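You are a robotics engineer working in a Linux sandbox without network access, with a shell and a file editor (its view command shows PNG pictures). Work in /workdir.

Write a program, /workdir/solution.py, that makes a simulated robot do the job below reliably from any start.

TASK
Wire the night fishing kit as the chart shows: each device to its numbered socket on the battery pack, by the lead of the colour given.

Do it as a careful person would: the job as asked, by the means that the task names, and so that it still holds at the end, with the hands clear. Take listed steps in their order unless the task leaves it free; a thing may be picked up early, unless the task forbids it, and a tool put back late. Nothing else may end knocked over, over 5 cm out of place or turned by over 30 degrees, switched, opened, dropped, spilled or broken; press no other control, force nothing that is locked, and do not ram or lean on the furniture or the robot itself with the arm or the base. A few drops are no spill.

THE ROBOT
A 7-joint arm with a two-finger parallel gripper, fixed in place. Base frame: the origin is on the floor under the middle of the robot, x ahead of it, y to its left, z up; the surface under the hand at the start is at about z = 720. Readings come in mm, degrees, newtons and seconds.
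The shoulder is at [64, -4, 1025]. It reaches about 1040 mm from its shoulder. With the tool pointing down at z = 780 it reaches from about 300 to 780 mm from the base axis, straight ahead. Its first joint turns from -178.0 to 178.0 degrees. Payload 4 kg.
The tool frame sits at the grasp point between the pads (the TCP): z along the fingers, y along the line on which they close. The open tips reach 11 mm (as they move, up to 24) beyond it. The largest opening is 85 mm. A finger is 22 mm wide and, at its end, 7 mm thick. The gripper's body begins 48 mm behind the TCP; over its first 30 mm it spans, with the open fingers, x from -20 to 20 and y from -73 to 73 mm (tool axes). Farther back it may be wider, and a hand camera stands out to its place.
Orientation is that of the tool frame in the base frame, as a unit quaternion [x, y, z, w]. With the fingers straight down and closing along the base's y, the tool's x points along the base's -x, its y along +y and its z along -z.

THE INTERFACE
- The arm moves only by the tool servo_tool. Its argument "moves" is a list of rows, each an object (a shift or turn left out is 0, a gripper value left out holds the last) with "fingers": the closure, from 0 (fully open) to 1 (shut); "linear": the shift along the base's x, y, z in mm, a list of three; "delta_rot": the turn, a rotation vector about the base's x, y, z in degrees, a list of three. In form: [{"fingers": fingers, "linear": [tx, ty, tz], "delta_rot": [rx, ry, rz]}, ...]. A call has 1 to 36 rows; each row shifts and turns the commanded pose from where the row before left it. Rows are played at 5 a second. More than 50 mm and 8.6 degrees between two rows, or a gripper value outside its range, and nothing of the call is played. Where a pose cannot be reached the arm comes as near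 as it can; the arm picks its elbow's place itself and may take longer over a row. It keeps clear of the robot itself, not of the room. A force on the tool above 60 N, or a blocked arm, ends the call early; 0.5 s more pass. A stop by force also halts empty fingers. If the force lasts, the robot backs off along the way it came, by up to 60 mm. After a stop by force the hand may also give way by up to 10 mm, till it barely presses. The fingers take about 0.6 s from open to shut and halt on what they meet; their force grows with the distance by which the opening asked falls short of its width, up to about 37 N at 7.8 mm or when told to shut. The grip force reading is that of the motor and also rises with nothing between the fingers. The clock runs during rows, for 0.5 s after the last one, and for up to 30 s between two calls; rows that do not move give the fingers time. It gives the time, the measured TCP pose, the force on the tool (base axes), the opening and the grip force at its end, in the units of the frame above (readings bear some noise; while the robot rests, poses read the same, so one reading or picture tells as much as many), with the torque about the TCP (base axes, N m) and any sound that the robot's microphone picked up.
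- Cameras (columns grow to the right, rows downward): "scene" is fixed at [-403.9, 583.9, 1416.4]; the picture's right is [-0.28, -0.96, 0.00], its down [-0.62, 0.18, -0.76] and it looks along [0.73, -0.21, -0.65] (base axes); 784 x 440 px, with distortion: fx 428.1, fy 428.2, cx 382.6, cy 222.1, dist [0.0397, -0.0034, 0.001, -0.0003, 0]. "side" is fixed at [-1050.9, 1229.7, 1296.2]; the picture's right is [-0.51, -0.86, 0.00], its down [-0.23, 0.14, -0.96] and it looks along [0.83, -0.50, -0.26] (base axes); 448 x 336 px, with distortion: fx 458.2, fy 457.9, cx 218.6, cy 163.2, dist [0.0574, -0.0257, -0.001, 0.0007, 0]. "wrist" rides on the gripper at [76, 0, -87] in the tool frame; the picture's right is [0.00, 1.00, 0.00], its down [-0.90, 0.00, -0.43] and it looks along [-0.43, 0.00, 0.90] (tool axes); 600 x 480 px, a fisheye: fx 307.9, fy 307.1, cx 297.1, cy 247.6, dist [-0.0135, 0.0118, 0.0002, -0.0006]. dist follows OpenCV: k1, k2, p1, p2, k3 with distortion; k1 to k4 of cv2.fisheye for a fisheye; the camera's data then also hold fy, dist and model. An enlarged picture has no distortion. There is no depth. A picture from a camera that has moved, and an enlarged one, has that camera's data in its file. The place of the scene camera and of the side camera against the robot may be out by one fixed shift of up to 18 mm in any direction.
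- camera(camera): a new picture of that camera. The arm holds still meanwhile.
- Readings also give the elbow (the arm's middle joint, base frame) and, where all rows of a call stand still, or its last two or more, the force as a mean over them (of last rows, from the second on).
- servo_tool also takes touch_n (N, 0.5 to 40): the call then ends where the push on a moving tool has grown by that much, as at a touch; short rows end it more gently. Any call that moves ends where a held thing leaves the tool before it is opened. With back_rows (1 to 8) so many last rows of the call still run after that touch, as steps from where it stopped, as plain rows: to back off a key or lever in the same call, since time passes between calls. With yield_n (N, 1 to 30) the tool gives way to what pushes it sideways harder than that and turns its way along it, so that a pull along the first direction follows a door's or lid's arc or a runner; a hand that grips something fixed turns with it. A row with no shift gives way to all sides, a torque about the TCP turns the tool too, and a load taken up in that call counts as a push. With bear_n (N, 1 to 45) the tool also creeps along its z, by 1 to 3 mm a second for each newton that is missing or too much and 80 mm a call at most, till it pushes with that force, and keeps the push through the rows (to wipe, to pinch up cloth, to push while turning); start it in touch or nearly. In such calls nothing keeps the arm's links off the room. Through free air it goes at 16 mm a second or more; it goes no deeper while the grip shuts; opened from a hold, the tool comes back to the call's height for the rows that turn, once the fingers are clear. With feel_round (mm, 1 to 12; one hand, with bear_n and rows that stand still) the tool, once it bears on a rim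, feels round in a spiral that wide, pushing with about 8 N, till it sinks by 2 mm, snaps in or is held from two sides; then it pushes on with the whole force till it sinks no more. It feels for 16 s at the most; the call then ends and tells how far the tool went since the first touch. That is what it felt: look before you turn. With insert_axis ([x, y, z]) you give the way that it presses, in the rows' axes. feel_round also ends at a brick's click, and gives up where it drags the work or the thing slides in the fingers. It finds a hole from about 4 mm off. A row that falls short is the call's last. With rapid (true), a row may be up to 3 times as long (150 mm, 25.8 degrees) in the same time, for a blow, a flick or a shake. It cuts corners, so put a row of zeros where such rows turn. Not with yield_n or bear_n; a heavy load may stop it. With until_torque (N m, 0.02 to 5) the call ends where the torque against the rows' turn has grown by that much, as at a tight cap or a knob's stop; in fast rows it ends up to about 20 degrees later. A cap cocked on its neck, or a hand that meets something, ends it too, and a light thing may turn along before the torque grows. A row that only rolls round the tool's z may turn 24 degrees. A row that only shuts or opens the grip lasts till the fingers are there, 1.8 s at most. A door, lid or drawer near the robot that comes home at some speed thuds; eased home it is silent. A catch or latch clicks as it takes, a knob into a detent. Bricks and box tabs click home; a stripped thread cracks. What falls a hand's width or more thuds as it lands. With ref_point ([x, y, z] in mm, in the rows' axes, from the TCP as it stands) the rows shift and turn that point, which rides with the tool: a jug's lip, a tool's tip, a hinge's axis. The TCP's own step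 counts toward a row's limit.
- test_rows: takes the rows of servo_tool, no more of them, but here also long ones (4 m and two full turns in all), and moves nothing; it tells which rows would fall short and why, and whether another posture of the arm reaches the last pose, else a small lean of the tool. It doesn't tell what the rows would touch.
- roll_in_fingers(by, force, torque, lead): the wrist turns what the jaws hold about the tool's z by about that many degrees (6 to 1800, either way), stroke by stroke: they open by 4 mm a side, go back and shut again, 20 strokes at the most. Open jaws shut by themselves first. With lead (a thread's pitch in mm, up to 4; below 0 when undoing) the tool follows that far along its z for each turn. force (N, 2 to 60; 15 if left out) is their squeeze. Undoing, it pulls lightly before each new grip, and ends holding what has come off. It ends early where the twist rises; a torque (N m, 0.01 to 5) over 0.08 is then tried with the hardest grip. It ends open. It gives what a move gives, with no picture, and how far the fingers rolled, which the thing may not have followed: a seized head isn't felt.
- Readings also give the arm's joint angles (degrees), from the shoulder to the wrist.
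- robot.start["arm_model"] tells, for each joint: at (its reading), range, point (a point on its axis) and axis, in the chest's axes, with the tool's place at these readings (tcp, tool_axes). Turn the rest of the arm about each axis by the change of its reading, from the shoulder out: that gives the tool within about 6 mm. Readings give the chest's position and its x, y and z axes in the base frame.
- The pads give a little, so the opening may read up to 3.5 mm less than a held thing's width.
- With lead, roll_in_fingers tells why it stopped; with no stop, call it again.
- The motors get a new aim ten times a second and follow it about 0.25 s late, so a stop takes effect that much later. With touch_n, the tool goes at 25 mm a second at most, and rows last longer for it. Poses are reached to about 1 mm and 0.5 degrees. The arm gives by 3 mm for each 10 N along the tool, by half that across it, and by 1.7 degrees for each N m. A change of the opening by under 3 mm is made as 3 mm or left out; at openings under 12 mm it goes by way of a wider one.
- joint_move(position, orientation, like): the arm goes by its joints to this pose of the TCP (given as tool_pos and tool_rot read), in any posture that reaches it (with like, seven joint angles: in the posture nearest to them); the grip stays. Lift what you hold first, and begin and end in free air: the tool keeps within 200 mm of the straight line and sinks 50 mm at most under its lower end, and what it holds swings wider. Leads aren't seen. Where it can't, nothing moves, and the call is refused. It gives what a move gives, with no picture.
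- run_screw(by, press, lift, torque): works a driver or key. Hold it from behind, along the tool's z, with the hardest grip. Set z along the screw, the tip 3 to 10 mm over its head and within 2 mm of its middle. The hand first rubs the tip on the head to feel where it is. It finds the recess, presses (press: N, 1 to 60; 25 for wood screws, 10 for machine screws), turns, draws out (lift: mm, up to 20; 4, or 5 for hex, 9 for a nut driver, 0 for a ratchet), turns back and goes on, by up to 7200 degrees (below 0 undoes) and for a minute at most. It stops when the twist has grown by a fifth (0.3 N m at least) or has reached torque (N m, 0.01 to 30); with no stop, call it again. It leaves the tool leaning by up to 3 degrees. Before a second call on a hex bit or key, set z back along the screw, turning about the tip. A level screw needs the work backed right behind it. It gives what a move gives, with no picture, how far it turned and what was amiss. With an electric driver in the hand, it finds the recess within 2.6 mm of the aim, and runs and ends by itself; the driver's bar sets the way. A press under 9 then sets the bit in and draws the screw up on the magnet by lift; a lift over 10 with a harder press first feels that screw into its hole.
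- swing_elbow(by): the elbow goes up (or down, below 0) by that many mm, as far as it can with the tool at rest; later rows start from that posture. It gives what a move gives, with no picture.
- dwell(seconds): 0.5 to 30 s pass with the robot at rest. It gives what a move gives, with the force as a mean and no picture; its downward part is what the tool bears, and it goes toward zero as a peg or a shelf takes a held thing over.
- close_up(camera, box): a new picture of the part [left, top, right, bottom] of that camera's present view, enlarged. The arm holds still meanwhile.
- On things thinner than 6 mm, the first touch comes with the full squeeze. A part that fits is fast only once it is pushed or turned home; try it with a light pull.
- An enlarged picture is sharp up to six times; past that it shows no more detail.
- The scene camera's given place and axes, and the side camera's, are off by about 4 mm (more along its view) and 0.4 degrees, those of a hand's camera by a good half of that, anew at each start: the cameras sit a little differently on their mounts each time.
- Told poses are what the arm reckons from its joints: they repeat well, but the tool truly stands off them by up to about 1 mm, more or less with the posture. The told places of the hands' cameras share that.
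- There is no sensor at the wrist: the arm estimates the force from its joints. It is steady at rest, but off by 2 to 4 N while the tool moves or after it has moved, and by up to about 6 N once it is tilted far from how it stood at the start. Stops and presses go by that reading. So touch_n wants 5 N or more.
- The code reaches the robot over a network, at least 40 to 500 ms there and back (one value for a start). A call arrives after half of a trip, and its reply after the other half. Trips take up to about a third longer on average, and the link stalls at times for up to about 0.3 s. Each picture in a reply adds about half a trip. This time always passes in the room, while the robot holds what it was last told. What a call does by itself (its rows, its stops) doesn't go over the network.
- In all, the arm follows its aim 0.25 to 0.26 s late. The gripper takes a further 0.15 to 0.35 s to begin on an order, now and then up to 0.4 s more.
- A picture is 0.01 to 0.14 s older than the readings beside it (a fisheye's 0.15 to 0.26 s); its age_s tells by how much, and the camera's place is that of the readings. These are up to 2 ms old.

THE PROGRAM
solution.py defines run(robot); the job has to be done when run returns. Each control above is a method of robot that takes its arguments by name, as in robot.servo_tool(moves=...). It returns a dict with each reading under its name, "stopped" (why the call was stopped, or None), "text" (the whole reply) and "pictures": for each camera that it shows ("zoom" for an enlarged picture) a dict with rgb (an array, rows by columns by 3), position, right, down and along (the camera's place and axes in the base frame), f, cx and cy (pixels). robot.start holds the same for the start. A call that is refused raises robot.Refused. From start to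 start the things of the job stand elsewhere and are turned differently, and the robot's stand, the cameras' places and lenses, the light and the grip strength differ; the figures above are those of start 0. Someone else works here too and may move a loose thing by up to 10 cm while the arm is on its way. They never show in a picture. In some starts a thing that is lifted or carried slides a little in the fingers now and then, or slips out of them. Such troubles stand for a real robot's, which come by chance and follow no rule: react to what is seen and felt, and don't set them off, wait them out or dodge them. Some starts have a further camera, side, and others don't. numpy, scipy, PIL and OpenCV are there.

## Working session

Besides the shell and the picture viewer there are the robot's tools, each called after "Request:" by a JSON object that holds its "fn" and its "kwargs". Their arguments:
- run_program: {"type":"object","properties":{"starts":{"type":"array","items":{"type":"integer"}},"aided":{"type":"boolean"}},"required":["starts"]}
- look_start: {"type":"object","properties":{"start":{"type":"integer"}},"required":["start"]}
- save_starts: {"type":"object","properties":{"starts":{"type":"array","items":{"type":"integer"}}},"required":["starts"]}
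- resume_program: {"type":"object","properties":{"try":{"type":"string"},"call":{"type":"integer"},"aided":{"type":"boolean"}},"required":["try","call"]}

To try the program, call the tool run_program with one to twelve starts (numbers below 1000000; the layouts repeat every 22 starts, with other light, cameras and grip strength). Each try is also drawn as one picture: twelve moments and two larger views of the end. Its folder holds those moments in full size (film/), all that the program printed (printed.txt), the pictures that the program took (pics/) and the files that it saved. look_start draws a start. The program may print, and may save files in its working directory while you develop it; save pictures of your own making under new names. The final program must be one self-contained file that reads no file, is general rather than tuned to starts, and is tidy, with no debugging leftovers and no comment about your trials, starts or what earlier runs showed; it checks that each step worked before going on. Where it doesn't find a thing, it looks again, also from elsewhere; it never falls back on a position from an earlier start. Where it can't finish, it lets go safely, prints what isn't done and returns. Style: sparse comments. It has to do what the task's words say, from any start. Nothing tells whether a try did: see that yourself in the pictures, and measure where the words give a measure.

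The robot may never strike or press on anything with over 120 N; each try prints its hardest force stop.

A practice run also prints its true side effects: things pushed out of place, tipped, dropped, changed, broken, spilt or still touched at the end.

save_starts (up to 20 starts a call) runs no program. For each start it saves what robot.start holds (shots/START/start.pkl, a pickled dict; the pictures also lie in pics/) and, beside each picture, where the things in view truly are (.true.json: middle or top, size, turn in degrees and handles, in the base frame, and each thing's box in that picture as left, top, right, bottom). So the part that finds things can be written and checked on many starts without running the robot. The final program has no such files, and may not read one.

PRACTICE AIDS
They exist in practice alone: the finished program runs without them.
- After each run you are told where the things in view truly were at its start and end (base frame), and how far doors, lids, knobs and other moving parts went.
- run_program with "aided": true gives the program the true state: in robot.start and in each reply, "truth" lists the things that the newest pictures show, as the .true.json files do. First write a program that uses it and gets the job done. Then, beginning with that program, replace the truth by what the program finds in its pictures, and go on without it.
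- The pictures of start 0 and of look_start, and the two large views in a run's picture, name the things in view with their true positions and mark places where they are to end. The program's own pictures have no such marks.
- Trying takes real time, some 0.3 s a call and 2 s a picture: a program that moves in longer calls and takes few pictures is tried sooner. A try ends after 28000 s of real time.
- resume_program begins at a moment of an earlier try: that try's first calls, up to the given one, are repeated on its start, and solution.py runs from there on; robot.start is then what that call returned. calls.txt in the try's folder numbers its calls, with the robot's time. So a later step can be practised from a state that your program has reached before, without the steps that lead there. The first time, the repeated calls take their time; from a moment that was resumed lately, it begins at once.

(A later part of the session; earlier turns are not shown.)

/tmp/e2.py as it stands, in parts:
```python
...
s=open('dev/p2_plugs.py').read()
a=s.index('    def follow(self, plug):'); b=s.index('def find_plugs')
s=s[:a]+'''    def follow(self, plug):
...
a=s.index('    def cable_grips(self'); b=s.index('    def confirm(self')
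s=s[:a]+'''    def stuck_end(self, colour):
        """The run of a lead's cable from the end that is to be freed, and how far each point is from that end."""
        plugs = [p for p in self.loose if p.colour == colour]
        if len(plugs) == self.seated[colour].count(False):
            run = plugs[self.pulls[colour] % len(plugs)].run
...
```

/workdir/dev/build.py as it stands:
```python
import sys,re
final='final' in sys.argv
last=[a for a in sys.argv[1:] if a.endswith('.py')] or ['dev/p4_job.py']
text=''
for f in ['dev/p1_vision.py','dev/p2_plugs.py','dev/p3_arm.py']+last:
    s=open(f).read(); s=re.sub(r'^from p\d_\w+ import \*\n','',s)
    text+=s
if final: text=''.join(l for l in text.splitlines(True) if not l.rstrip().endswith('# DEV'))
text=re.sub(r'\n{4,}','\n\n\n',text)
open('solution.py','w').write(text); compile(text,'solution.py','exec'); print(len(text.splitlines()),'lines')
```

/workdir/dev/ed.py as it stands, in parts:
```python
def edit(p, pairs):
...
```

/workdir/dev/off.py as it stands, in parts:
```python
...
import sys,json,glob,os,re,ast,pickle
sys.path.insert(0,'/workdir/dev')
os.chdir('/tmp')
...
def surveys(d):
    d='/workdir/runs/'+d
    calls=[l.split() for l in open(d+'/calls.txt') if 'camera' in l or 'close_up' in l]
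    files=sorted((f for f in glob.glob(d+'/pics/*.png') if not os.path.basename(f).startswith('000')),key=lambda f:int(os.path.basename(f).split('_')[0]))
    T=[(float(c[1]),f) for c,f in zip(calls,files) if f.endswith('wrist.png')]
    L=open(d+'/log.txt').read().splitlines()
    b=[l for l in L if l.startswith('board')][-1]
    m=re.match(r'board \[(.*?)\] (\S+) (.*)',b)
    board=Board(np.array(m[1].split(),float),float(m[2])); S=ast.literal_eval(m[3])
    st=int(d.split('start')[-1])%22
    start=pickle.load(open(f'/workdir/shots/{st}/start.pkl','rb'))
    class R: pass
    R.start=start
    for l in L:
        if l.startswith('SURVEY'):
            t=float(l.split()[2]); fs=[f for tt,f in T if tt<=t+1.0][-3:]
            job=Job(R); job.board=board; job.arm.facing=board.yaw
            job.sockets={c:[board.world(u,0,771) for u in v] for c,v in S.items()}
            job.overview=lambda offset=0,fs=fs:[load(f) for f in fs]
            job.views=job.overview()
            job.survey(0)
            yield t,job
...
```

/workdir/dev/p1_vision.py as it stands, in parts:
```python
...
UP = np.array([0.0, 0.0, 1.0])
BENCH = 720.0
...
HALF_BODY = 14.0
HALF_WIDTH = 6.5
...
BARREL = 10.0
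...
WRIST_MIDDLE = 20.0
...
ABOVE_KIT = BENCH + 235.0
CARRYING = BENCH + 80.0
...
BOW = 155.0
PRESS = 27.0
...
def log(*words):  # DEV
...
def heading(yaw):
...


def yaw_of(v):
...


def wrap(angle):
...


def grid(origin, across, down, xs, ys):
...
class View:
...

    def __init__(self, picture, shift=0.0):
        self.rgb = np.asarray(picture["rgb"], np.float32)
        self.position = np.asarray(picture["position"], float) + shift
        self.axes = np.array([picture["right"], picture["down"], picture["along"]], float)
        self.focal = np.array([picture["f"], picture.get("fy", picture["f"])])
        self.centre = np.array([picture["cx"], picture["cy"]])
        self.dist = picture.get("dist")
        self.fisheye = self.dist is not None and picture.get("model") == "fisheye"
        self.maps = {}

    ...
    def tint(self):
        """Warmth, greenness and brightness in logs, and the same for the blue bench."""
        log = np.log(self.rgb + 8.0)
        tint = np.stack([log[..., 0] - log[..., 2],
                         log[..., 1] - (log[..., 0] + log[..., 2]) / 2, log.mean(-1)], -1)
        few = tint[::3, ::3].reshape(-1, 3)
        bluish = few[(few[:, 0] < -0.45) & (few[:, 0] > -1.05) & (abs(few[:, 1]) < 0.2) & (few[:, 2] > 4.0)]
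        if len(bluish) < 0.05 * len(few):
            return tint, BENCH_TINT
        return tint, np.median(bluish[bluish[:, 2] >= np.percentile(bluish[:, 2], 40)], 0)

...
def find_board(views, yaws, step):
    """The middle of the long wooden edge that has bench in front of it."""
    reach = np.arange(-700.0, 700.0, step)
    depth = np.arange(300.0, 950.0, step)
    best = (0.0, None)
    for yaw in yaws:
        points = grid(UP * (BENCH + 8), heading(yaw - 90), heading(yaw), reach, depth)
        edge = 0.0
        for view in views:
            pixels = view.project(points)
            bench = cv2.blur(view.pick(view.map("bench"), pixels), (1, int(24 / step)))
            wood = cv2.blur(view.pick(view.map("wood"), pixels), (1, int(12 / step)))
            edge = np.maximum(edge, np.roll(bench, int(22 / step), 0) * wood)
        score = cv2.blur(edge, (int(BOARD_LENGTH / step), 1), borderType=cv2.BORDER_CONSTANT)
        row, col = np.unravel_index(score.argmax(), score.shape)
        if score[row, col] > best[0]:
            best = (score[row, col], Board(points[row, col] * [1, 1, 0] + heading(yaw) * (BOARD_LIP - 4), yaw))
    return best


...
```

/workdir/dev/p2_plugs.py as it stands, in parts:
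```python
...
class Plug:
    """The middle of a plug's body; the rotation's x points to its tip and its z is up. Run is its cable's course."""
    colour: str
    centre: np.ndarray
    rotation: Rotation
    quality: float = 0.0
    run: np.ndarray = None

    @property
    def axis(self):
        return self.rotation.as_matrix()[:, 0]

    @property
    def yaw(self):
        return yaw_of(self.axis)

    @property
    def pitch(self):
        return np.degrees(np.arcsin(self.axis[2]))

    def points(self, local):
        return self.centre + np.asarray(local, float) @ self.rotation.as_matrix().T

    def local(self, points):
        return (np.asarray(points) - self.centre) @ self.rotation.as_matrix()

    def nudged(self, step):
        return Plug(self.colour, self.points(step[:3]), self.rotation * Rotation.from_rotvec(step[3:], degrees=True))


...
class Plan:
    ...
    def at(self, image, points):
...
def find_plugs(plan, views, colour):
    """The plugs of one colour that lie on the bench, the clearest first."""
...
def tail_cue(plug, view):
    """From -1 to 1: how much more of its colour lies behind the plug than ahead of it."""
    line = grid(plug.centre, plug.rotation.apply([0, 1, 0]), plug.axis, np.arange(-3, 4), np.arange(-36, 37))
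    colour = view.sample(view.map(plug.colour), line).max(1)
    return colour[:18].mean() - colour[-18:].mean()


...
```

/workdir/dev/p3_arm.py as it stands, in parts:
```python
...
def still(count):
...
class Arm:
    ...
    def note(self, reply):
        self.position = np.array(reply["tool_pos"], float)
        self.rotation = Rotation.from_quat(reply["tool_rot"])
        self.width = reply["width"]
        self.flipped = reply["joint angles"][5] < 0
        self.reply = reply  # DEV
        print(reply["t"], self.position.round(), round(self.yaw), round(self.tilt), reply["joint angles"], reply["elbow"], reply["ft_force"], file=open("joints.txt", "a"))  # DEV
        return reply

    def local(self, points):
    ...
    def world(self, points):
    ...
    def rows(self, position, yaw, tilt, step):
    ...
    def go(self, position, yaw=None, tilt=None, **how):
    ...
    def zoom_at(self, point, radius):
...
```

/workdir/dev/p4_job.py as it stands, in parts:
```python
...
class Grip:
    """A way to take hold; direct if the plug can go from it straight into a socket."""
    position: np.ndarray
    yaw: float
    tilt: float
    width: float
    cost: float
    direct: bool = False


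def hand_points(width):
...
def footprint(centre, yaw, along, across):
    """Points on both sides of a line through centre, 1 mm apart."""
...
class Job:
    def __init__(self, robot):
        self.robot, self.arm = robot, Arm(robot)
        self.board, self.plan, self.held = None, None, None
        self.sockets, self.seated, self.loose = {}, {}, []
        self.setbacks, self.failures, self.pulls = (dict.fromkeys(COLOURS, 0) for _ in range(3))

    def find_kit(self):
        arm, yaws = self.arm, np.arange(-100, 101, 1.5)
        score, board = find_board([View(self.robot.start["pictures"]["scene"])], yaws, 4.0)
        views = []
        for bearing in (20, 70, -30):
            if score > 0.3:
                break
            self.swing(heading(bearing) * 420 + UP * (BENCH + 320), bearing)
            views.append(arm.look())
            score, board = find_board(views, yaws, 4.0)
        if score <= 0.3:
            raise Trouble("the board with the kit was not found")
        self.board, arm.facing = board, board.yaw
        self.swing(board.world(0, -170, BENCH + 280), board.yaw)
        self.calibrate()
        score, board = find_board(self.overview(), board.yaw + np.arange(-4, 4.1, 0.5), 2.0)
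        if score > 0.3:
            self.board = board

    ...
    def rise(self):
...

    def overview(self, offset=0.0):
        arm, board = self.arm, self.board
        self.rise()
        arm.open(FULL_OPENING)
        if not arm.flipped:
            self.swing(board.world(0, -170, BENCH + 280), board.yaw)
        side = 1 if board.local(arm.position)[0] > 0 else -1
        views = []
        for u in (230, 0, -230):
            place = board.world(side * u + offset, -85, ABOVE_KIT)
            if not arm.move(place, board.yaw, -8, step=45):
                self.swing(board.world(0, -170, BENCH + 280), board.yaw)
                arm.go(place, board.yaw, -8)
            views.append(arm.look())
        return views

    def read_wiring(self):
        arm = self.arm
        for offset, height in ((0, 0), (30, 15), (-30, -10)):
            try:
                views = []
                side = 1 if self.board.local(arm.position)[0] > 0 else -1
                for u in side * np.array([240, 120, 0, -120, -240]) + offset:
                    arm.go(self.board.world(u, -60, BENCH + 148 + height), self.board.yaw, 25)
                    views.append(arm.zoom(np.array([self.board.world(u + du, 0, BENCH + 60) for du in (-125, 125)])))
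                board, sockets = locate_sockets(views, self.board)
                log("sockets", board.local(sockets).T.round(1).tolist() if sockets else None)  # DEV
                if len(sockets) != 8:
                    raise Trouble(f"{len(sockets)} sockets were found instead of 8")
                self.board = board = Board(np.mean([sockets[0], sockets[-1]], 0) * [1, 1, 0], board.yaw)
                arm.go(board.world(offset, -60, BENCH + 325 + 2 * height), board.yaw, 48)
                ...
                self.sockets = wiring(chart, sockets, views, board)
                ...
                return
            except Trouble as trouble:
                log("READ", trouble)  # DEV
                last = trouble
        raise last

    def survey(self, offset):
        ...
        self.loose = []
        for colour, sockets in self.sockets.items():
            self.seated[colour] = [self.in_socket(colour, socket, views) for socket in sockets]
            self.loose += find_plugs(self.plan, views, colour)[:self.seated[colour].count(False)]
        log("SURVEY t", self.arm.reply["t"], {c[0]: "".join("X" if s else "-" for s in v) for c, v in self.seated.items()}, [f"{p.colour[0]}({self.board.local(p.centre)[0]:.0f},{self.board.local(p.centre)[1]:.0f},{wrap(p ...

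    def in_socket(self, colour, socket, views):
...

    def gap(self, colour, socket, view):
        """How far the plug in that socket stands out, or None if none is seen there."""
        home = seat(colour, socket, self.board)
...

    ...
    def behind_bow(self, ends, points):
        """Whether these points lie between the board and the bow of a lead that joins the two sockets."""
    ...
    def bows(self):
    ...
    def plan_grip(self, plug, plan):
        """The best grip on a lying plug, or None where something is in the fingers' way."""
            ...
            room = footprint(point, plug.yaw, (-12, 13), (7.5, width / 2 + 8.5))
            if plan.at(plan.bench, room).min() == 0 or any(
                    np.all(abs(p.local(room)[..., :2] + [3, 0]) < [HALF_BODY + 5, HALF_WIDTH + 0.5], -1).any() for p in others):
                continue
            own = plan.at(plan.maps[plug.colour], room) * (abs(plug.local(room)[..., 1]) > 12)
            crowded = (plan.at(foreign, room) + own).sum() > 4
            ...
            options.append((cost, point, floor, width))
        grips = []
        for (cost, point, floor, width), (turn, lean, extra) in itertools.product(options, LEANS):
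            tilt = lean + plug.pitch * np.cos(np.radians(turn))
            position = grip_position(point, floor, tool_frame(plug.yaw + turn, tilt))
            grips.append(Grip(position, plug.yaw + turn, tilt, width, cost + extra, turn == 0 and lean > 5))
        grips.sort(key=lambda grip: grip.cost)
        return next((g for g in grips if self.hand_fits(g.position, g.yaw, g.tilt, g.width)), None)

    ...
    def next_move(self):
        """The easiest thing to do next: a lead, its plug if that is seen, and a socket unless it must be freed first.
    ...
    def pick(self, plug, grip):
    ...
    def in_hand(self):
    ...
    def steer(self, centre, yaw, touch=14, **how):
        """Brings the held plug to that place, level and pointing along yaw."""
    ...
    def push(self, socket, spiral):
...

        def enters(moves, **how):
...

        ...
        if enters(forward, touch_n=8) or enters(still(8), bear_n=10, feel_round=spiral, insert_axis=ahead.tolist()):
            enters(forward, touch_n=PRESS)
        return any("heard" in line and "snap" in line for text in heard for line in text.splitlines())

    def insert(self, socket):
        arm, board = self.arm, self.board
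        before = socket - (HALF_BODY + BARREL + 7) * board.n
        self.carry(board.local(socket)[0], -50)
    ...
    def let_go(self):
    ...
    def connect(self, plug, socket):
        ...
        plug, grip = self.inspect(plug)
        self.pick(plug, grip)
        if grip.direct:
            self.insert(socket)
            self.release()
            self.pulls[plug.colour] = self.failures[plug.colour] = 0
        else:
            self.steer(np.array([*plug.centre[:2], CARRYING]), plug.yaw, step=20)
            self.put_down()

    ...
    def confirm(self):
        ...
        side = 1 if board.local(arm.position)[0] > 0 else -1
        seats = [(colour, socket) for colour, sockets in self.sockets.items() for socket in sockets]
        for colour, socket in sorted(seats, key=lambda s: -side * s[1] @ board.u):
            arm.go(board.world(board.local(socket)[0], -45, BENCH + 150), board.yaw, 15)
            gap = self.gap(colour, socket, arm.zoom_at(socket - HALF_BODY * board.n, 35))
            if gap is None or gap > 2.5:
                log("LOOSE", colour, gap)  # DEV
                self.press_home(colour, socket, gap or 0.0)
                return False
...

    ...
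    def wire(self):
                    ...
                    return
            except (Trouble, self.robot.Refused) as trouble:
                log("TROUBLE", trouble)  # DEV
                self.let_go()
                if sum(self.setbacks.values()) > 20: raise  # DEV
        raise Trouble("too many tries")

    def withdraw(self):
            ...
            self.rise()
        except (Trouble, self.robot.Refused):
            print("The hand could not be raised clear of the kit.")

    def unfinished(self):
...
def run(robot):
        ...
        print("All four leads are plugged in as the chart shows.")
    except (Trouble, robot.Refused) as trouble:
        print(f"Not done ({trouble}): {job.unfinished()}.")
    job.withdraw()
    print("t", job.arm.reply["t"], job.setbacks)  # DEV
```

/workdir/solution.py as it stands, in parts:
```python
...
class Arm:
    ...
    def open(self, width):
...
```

View /workdir/v/m.png

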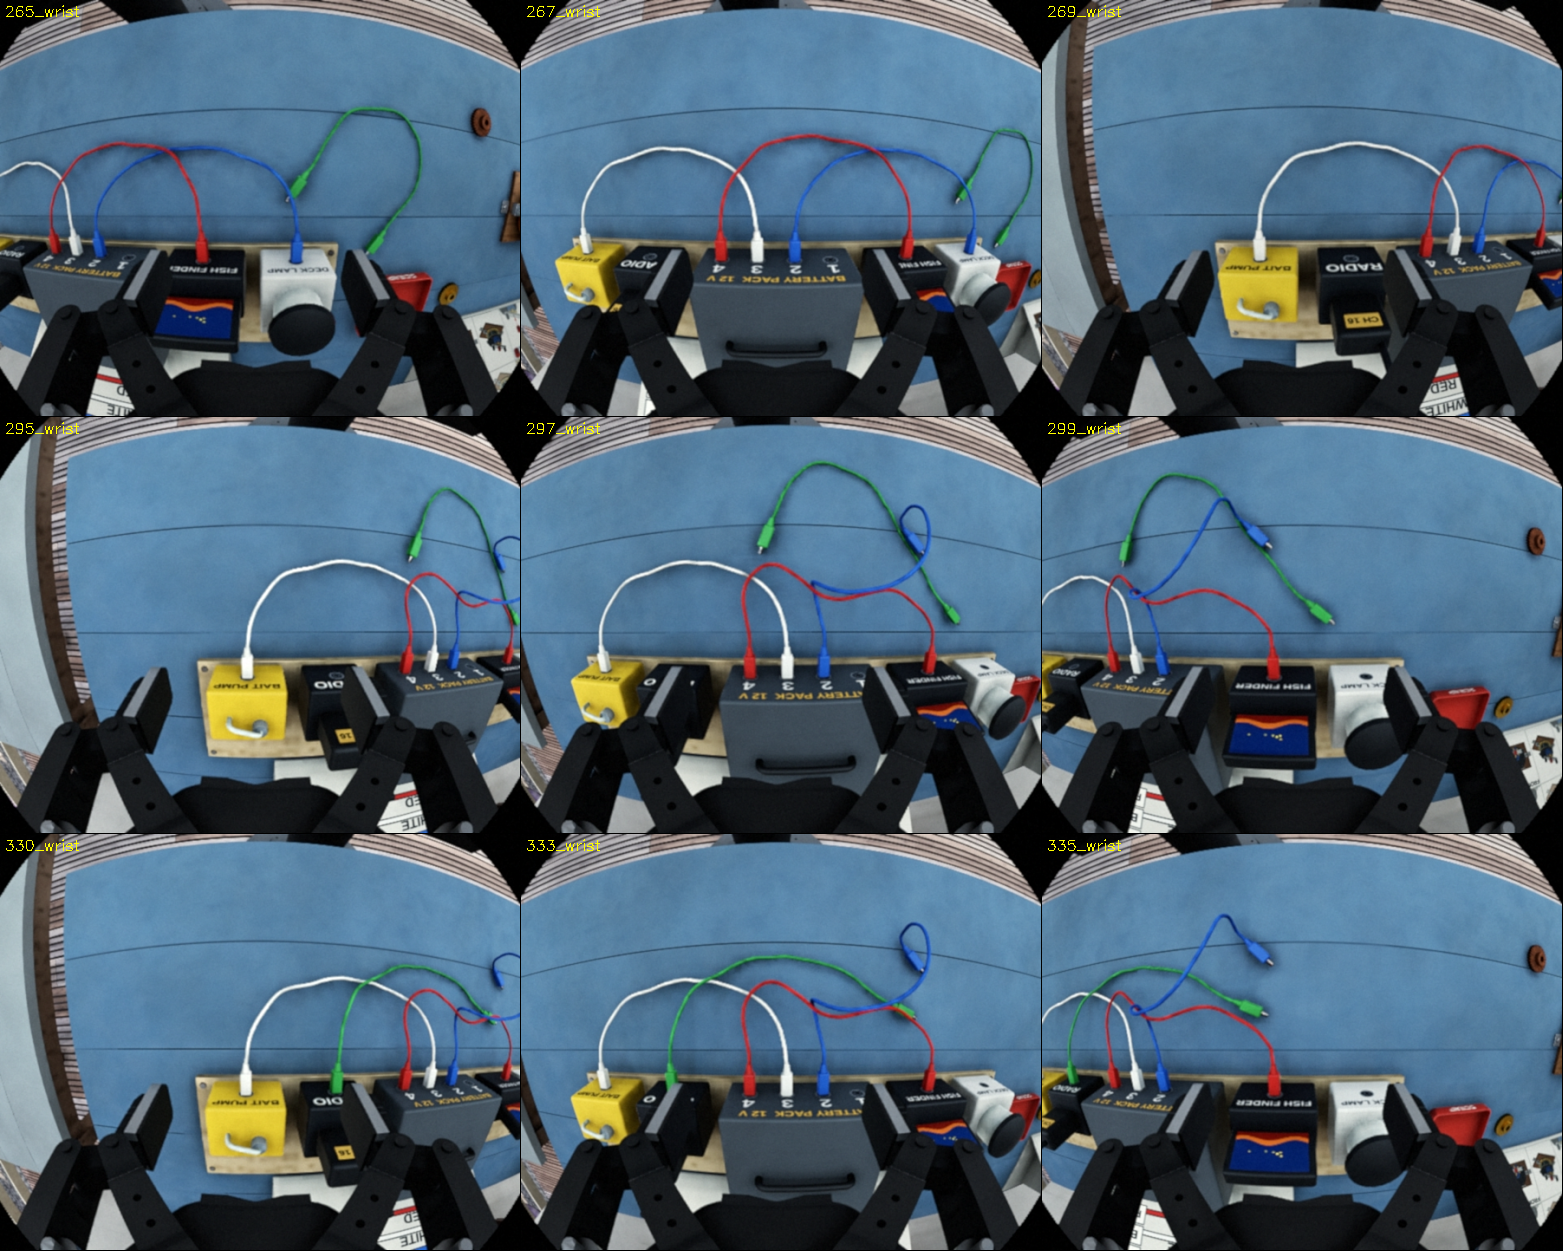

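```bash
cd /workdir; cat dev/ed.py; cp -r dev /tmp/dev_backup_022; cat > /tmp/e1.py <<'EOF'
import sys; sys.path.insert(0,'/workdir/dev')
from ed import edit
edit('/workdir/dev/p3_arm.py',[
('''        self.width = reply["width"]
''','''        self.width, self.force = reply["width"], np.array(reply["ft_force"], float)
'''),
])
edit('/workdir/dev/p4_job.py',[
('''    """A way to take hold; direct if the plug can go from it straight into a socket."""
''','''    """A way to take hold; direct if the plug can go from it straight into a socket."""
'''),
('''    direct: bool = False
''','''    direct: bool = False
    overhung: bool = False
'''),
('''            self.seated[colour] = [self.in_socket(colour, socket, views) for socket in sockets]
            self.loose += find_plugs(self.plan, views, colour)[:self.seated[colour].count(False)]
''','''            seated = [self.in_socket(colour, socket, views) for socket in sockets]
            lying = find_plugs(self.plan, views, colour)
            if len(lying) < seated.count(False):
                seated = [known or self.close_gap(colour, s) is not None for known, s in zip(seated, sockets)]
                log("  CLOSE LOOK", colour, seated)  # DEV
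                self.rise()
            self.seated[colour] = seated
            self.loose += lying[:seated.count(False)]
'''),
('''    def gap(self, colour, socket, view):
''','''    def close_gap(self, colour, socket):
        arm, board = self.arm, self.board
        arm.go(board.world(board.local(socket)[0], -45, BENCH + 150), board.yaw, 15)
        return self.gap(colour, socket, arm.zoom_at(socket - HALF_BODY * board.n, 35))

    def gap(self, colour, socket, view):
'''),
('''        arm, board = self.arm, self.board
        side = 1 if board.local(arm.position)[0] > 0 else -1
        seats = [(colour, socket) for colour, sockets in self.sockets.items() for socket in sockets]
        for colour, socket in sorted(seats, key=lambda s: -side * s[1] @ board.u):
            arm.go(board.world(board.local(socket)[0], -45, BENCH + 150), board.yaw, 15)
            gap = self.gap(colour, socket, arm.zoom_at(socket - HALF_BODY * board.n, 35))
            if gap is None or gap > 2.5:
                log("LOOSE", colour, gap)  # DEV
''','''        seats = [(colour, socket) for colour, sockets in self.sockets.items() for socket in sockets]
        for colour, socket in sorted(seats, key=lambda s: -self.side() * s[1] @ self.board.u):
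            gap = self.close_gap(colour, socket)
            if gap is None or gap > 2.5:
                log("LOOSE", colour, gap)  # DEV
                self.setbacks[colour] += 1
'''),
('''    def overview(self, offset=0.0):
''','''    def side(self):
        return 1 if self.board.local(self.arm.position)[0] > 0 else -1

    def overview(self, offset=0.0):
'''),
('''        side = 1 if board.local(arm.position)[0] > 0 else -1
        views = []
        for u in (230, 0, -230):
            place = board.world(side * u + offset, -85, ABOVE_KIT)
''','''        views = []
        for u in self.side() * np.array([230, 0, -230]) + offset:
            place = board.world(u, -85, ABOVE_KIT)
'''),
('''                side = 1 if self.board.local(arm.position)[0] > 0 else -1
                for u in side * np.array''','''                for u in self.side() * np.array'''),
('''        grips = []
        for (cost, point''','''        front = footprint(plug.centre, plug.yaw, (0, HALF_BODY + BARREL + 6), (4.5, 12))
        overhung = plan.at(hanging, front).sum() > 8
        grips = []
        for (cost, point'''),
('''            grips.append(Grip(position, plug.yaw + turn, tilt, width, cost + extra, turn == 0 and lean > 5))
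''','''            grips.append(Grip(position, plug.yaw + turn, tilt, width, cost + extra, turn == 0 and lean > 5, overhung))
'''),
('''        self.pick(plug, grip)
        if grip.direct:
''','''        self.pick(plug, grip)
        if grip.overhung:
            log("  BACK OUT")  # DEV
            self.steer(plug.centre + 3 * UP - 40 * heading(plug.yaw), plug.yaw, step=10, touch=8)
        if grip.direct:
'''),
('''            self.steer(np.array([*plug.centre[:2], CARRYING]), plug.yaw, step=20)
''','''            self.steer(np.array([*self.in_hand().centre[:2], CARRYING]), plug.yaw, step=20)
'''),
('''            enters(forward, touch_n=PRESS)
''','''            enters(forward, touch_n=PRESS)
        for _ in range(8):
            if self.arm.force @ ahead > -9:
                break
            enters([{"linear": (-1.5 * ahead).tolist()}] + still(1))
'''),
])
EOF
python3 /tmp/e1.py && python3 dev/build.py; cat dev/show.sh
```

```text
def edit(p, pairs):
    s=open(p).read()
    for a,b in pairs:
        assert s.count(a)==1, (p,a,s.count(a))
        s=s.replace(a,b)
    open(p,'w').write(s)
1400 lines
#!/bin/bash
# usage: show.sh RUN [pattern]
for d in /workdir/runs/$1_start*; do echo "== $d $(tail -n 2 $d/printed.txt | tr '\n' ' ' | cut -c1-200)"; grep -E "${2:-TROUBLE|MISSED|UNTANGLE|LOOSE|READ|STOPPED|refused}" $d/log.txt | cut -c1-${3:-220}; done
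```

```bash
cd /workdir; python3 dev/build.py final; awk 'length>120{print FILENAME":"FNR": "length": "$0}' solution.py; python3 -m pyflakes solution.py 2>&1 | head; python3 - <<'EOF'
import re,ast
s=open('/workdir/solution.py').read()
t=ast.parse(s)
names=set()
for n in ast.walk(t):
    if isinstance(n,(ast.FunctionDef,ast.ClassDef)): names.add(n.name)
for n in t.body:
    if isinstance(n,ast.Assign):
        for x in n.targets: names.add(x.id)
for n in sorted(names):
    if len(re.findall(r'\b'+n+r'\b',s))<2: print('unused',n)
for f in ast.walk(t):
    if isinstance(f,ast.FunctionDef):
        st={n.id for n in ast.walk(f) if isinstance(n,ast.Name) and isinstance(n.ctx,ast.Store)}|{a.arg for a in f.args.args}|{h.name for h in ast.walk(f) if isinstance(h,ast.ExceptHandler) and h.name}
        ld={n.id for n in ast.walk(f) if isinstance(n,ast.Name) and isinstance(n.ctx,ast.Load)}
        u=st-ld-{'_','self'}
        if u: print(f.name,u)
EOF
python3 dev/build.py
```

```text
1338 lines
solution.py:506: 123:         return cv2.remap(image, pixels.reshape(-1, pixels.shape[-2], 2), None, cv2.INTER_LINEAR).reshape(pixels.shape[:-1])
solution.py:543: 122:         scores.append(cv2.filter2D(plan.maps[colour], -1, (body / body.sum() - beside / beside.sum()).astype(np.float32)))
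solution.py:555: 132:         if plug.quality > 0.5 and not on_board and not any(np.all(abs(other.local(plug.centre)[:2]) < [26, 10]) for other in plugs):
solution.py:660: 125:             rows.append({"linear": shift.tolist(), "delta_rot": (next_frame * frame.inv()).as_rotvec(degrees=True).tolist()})
solution.py:915: 122:         return np.hypot((2 * u - first - second) / (abs(first - second) + 30), np.minimum(n + stub, 0) / (BOW - stub)) < 1
solution.py:921: 121:         return sum((self.behind_bow(ends, points) for ends in self.bows().values()), np.zeros(np.shape(points)[:-1])) > 0
solution.py:937: 128:                     np.all(abs(p.local(room)[..., :2] + [3, 0]) < [HALF_BODY + 5, HALF_WIDTH + 0.5], -1).any() for p in others):
solution.py:1069: 132:         top = grid(plug.points([0, 0, HALF_WIDTH]), plug.axis, plug.rotation.apply([0, 1, 0]), np.arange(-11, 12), np.arange(-5, 6))
solution.py:1212: 125:         yaw = self.board.yaw + wrap(2 * (yaw_of(run[i + 4] - run[i - 4]) - self.board.yaw - WRIST_MIDDLE)) / 2 + WRIST_MIDDLE
solution.py:1326: 123:         return f"an end of these leads is still loose: {', '.join(colours)}" if colours else "a plug may not be fully home"
python3.13: No module named pyflakes
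wire {'trouble'}
1400 lines
```

```bash
cd /workdir; cat > /tmp/e2.py <<'EOF'
import sys; sys.path.insert(0,'/workdir/dev')
from ed import edit
edit('/workdir/dev/p1_vision.py',[
('''    def __init__(self, picture, shift=0.0):''','''    def __init__(self, picture):'''),
('''float) + shift
''','''float)
'''),
('''        log = np.log(self.rgb + 8.0)
        tint = np.stack([log[..., 0] - log[..., 2],
                         log[..., 1] - (log[..., 0] + log[..., 2]) / 2, log.mean(-1)], -1)
''','''        red, green, blue = np.moveaxis(np.log(self.rgb + 8.0), -1, 0)
        tint = np.stack([red - blue, green - (red + blue) / 2, (red + green + blue) / 3], -1)
'''),
('''    """The middle of the long wooden edge that has bench in front of it."""''','''    """A score and the board, found by its long wooden edge that has bench in front of it."""'''),
])
edit('/workdir/dev/p2_plugs.py',[
('''        return cv2.remap(image, pixels.reshape(-1, pixels.shape[-2], 2), None, cv2.INTER_LINEAR).reshape(pixels.shape[:-1])
''','''        values = cv2.remap(image, pixels.reshape(-1, pixels.shape[-2], 2), None, cv2.INTER_LINEAR)
        return values.reshape(pixels.shape[:-1])
'''),
('''        scores.append(cv2.filter2D(plan.maps[colour], -1, (body / body.sum() - beside / beside.sum()).astype(np.float32)))
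''','''        pattern = (body / body.sum() - beside / beside.sum()).astype(np.float32)
        scores.append(cv2.filter2D(plan.maps[colour], -1, pattern))
'''),
('''        if plug.quality > 0.5 and not on_board and not any(np.all(abs(other.local(plug.centre)[:2]) < [26, 10]) for other in plugs):
''','''        known = any(np.all(abs(other.local(plug.centre)[:2]) < [26, 10]) for other in plugs)
        if plug.quality > 0.5 and not on_board and not known:
'''),
])
edit('/workdir/dev/p3_arm.py',[
('''            rows.append({"linear": shift.tolist(), "delta_rot": (next_frame * frame.inv()).as_rotvec(degrees=True).tolist()})
''','''            turn = (next_frame * frame.inv()).as_rotvec(degrees=True)
            rows.append({"linear": shift.tolist(), "delta_rot": turn.tolist()})
'''),
])
edit('/workdir/dev/p4_job.py',[
('''    """A way to take hold; direct if the plug can go from it straight into a socket."""
''','''    """A way to take hold; direct if it serves for plugging in, overhung if another lead hangs over the plug."""
'''),
('''        return np.hypot((2 * u - first - second) / (abs(first - second) + 30), np.minimum(n + stub, 0) / (BOW - stub)) < 1
''','''        across = (2 * u - first - second) / (abs(first - second) + 30)
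        return np.hypot(across, np.minimum(n + stub, 0) / (BOW - stub)) < 1
'''),
('''        return sum((self.behind_bow(ends, points) for ends in self.bows().values()), np.zeros(np.shape(points)[:-1])) > 0
''','''        fenced = np.zeros(np.shape(points)[:-1], bool)
        for ends in self.bows().values():
            fenced |= self.behind_bow(ends, points)
        return fenced
'''),
('''            if plan.at(plan.bench, room).min() == 0 or any(
                    np.all(abs(p.local(room)[..., :2] + [3, 0]) < [HALF_BODY + 5, HALF_WIDTH + 0.5], -1).any() for p in others):
                continue
''','''            if plan.at(plan.bench, room).min() == 0 or any(other.contains(room).any() for other in others):
                continue
'''),
('''        top = grid(plug.points([0, 0, HALF_WIDTH]), plug.axis, plug.rotation.apply([0, 1, 0]), np.arange(-11, 12), np.arange(-5, 6))
''','''        top = grid(plug.points([0, 0, HALF_WIDTH]), plug.axis, plug.left, np.arange(-11, 12), np.arange(-5, 6))
'''),
('''        yaw = self.board.yaw + wrap(2 * (yaw_of(run[i + 4] - run[i - 4]) - self.board.yaw - WRIST_MIDDLE)) / 2 + WRIST_MIDDLE
''','''        easiest = self.board.yaw + WRIST_MIDDLE
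        yaw = easiest + wrap(2 * (yaw_of(run[i + 4] - run[i - 4]) - easiest)) / 2
'''),
('''        return f"an end of these leads is still loose: {', '.join(colours)}" if colours else "a plug may not be fully home"
''','''        if not colours:
            return "a plug may not be fully home"
        return f"an end of these leads is still loose: {', '.join(colours)}"
'''),
('''        except Trouble as trouble:
            self.setbacks[colour] += 1
''','''        except self.mishaps as trouble:
            self.setbacks[colour] += 1
'''),
('''            except (Trouble, self.robot.Refused) as trouble:
                log("TROUBLE", trouble)  # DEV
                self.let_go()
''','''            except self.mishaps:
                log("TROUBLE", __import__("traceback").format_exc().splitlines()[-1], [f.name for f in __import__("traceback").extract_tb(__import__("sys").exc_info()[2])][2:])  # DEV
                self.let_go()
'''),
('''        except (Trouble, self.robot.Refused):
            print("The hand''','''        except self.mishaps:
            print("The hand'''),
('''            except Trouble as trouble:
                log("READ", trouble)  # DEV
''','''            except self.mishaps as trouble:
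                log("READ", repr(trouble))  # DEV
'''),
('''    except (Trouble, robot.Refused) as trouble:
        print(f"Not done ({trouble}): {job.unfinished()}.")
    job.withdraw()
''','''    except job.mishaps as trouble:
        print(f"Not done ({trouble}): {job.unfinished()}.")
    finally:
        job.withdraw()
'''),
('''        self.robot, self.arm = robot, Arm(robot)
''','''        self.robot, self.arm = robot, Arm(robot)
        self.mishaps = (Trouble, robot.Refused, ValueError, cv2.error)
'''),
])
edit('/workdir/dev/p2_plugs.py',[
('''    @property
    def yaw(self):
''','''    @property
    def left(self):
        return self.rotation.as_matrix()[:, 1]

    @property
    def yaw(self):
'''),
('''    def nudged(self, step):
''','''    def contains(self, points):
        """Whether these points lie on the plug, seen from above."""
        return np.all(abs(self.local(points)[..., :2] + [3, 0]) < [HALF_BODY + 5, HALF_WIDTH + 0.5], -1)

    def nudged(self, step):
'''),
('''grid(plug.centre, plug.rotation.apply([0, 1, 0]), plug.axis,''','''grid(plug.centre, plug.left, plug.axis,'''),
])
EOF
python3 /tmp/e2.py && python3 dev/build.py final && awk 'length>120{print FILENAME":"FNR": "length": "$0}' solution.py; python3 dev/build.py; cd dev; python3 - <<'EOF'
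from off import *
for t,job in surveys('022_start1014'):
    if job.loose:
        m=job.next_move(); print(t,m[0],m[1] and job.board.local(m[1].centre).round(), m[2] is not None, [ (p.colour,(g:=job.plan_grip(p,job.plan)) and g.overhung) for p in job.loose])
EOF
```

```text
1357 lines
1419 linesTraceback (most recent call last):
  File "<stdin>", line 2, in <module>
  File "/workdir/dev/off.py", line 24, in surveys
    job=Job(R); job.board=board; job.arm.facing=board.yaw
  File "/workdir/dev/p4_job.py", line 44, in __init__
    self.mishaps = (Trouble, robot.Refused, ValueError, cv2.error)
                             ^^^^^^^^^^^^^
AttributeError: type object 'R' has no attribute 'Refused'
```

```bash
cd /workdir/dev; sed -i 's/    R.start=start/    R.start=start; R.Refused=KeyError/; s/            job.views=job.overview()/            job.views=job.overview(); job.close_gap=lambda c,s:None; job.rise=lambda:None/' off.py; python3 - <<'EOF'
from off import *
for d in ('022_start1014','022_start1019'):
  for t,job in surveys(d):
    if job.loose:
        m=job.next_move(); print(t,m[0],m[1] and job.board.local(m[1].centre).round(), m[2] is not None, [ (p.colour[0],(g:=job.plan_grip(p,job.plan)) and int(g.overhung)) for p in job.loose])
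EOF
```

```text
50.8 white [ 28. -56. 726.] True [('g', 0), ('g', 0), ('b', 0), ('b', 0), ('w', 0), ('w', 0), ('r', 0), ('r', 0)]
106.3 blue [-71. -87. 727.] True [('g', 0), ('g', 0), ('b', 0), ('b', 0), ('w', 0), ('r', 0), ('r', 0)]
184.9 white [171. -62. 726.] True [('g', 0), ('g', None), ('b', None), ('w', 0), ('r', 0), ('r', 0)]
245.9 red [ 214. -205.  726.] True [('g', 0), ('g', None), ('b', 1), ('r', 0), ('r', 0)]
324.1 red [ 128. -188.  726.] True [('g', 0), ('g', None), ('b', 1), ('r', 0)]
390.9 red [ 114. -182.  726.] True [('g', 0), ('r', 0)]
453.0 green None False [('g', 0)]
494.1 green [-332. -154.  726.] True [('g', 0), ('g', 0)]
597.7 green [-117. -194.  726.] True [('g', 0)]
51.5 white [ -49. -117.  727.] True [('g', 0), ('g', None), ('b', 0), ('b', 0), ('w', 0), ('w', 0), ('r', 0), ('r', 0)]
115.9 blue [-139. -102.  726.] True [('g', 0), ('g', None), ('b', None), ('b', 0), ('w', 0), ('r', 0), ('r', 0)]
197.9 white [  89. -157.  726.] True [('g', None), ('g', None), ('b', None), ('w', 0), ('r', 0), ('r', 0)]
266.2 red [ 231. -137.  727.] True [('g', None), ('g', None), ('b', 0), ('r', 1), ('r', 0)]
343.4 red [ 130. -170.  726.] True [('g', None), ('g', None), ('b', 0), ('r', 0)]
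416.3 blue [  -3. -121.  727.] False [('g', None), ('g', None), ('b', None)]
492.4 green [-280.  -85.  726.] True [('g', None), ('g', 1)]
564.0 green [  51. -166.  726.] True [('g', 0), ('g', 0), ('b', 0)]
635.4 green [-133.  -98.  726.] True [('g', 0), ('b', 0)]
649.2 blue [-143. -168.  726.] True [('g', None), ('b', 0)]
765.8 green [  25. -185.  726.] True [('g', 0)]
833.6 blue [-292.  -13.  726.] False [('b', None)]
```

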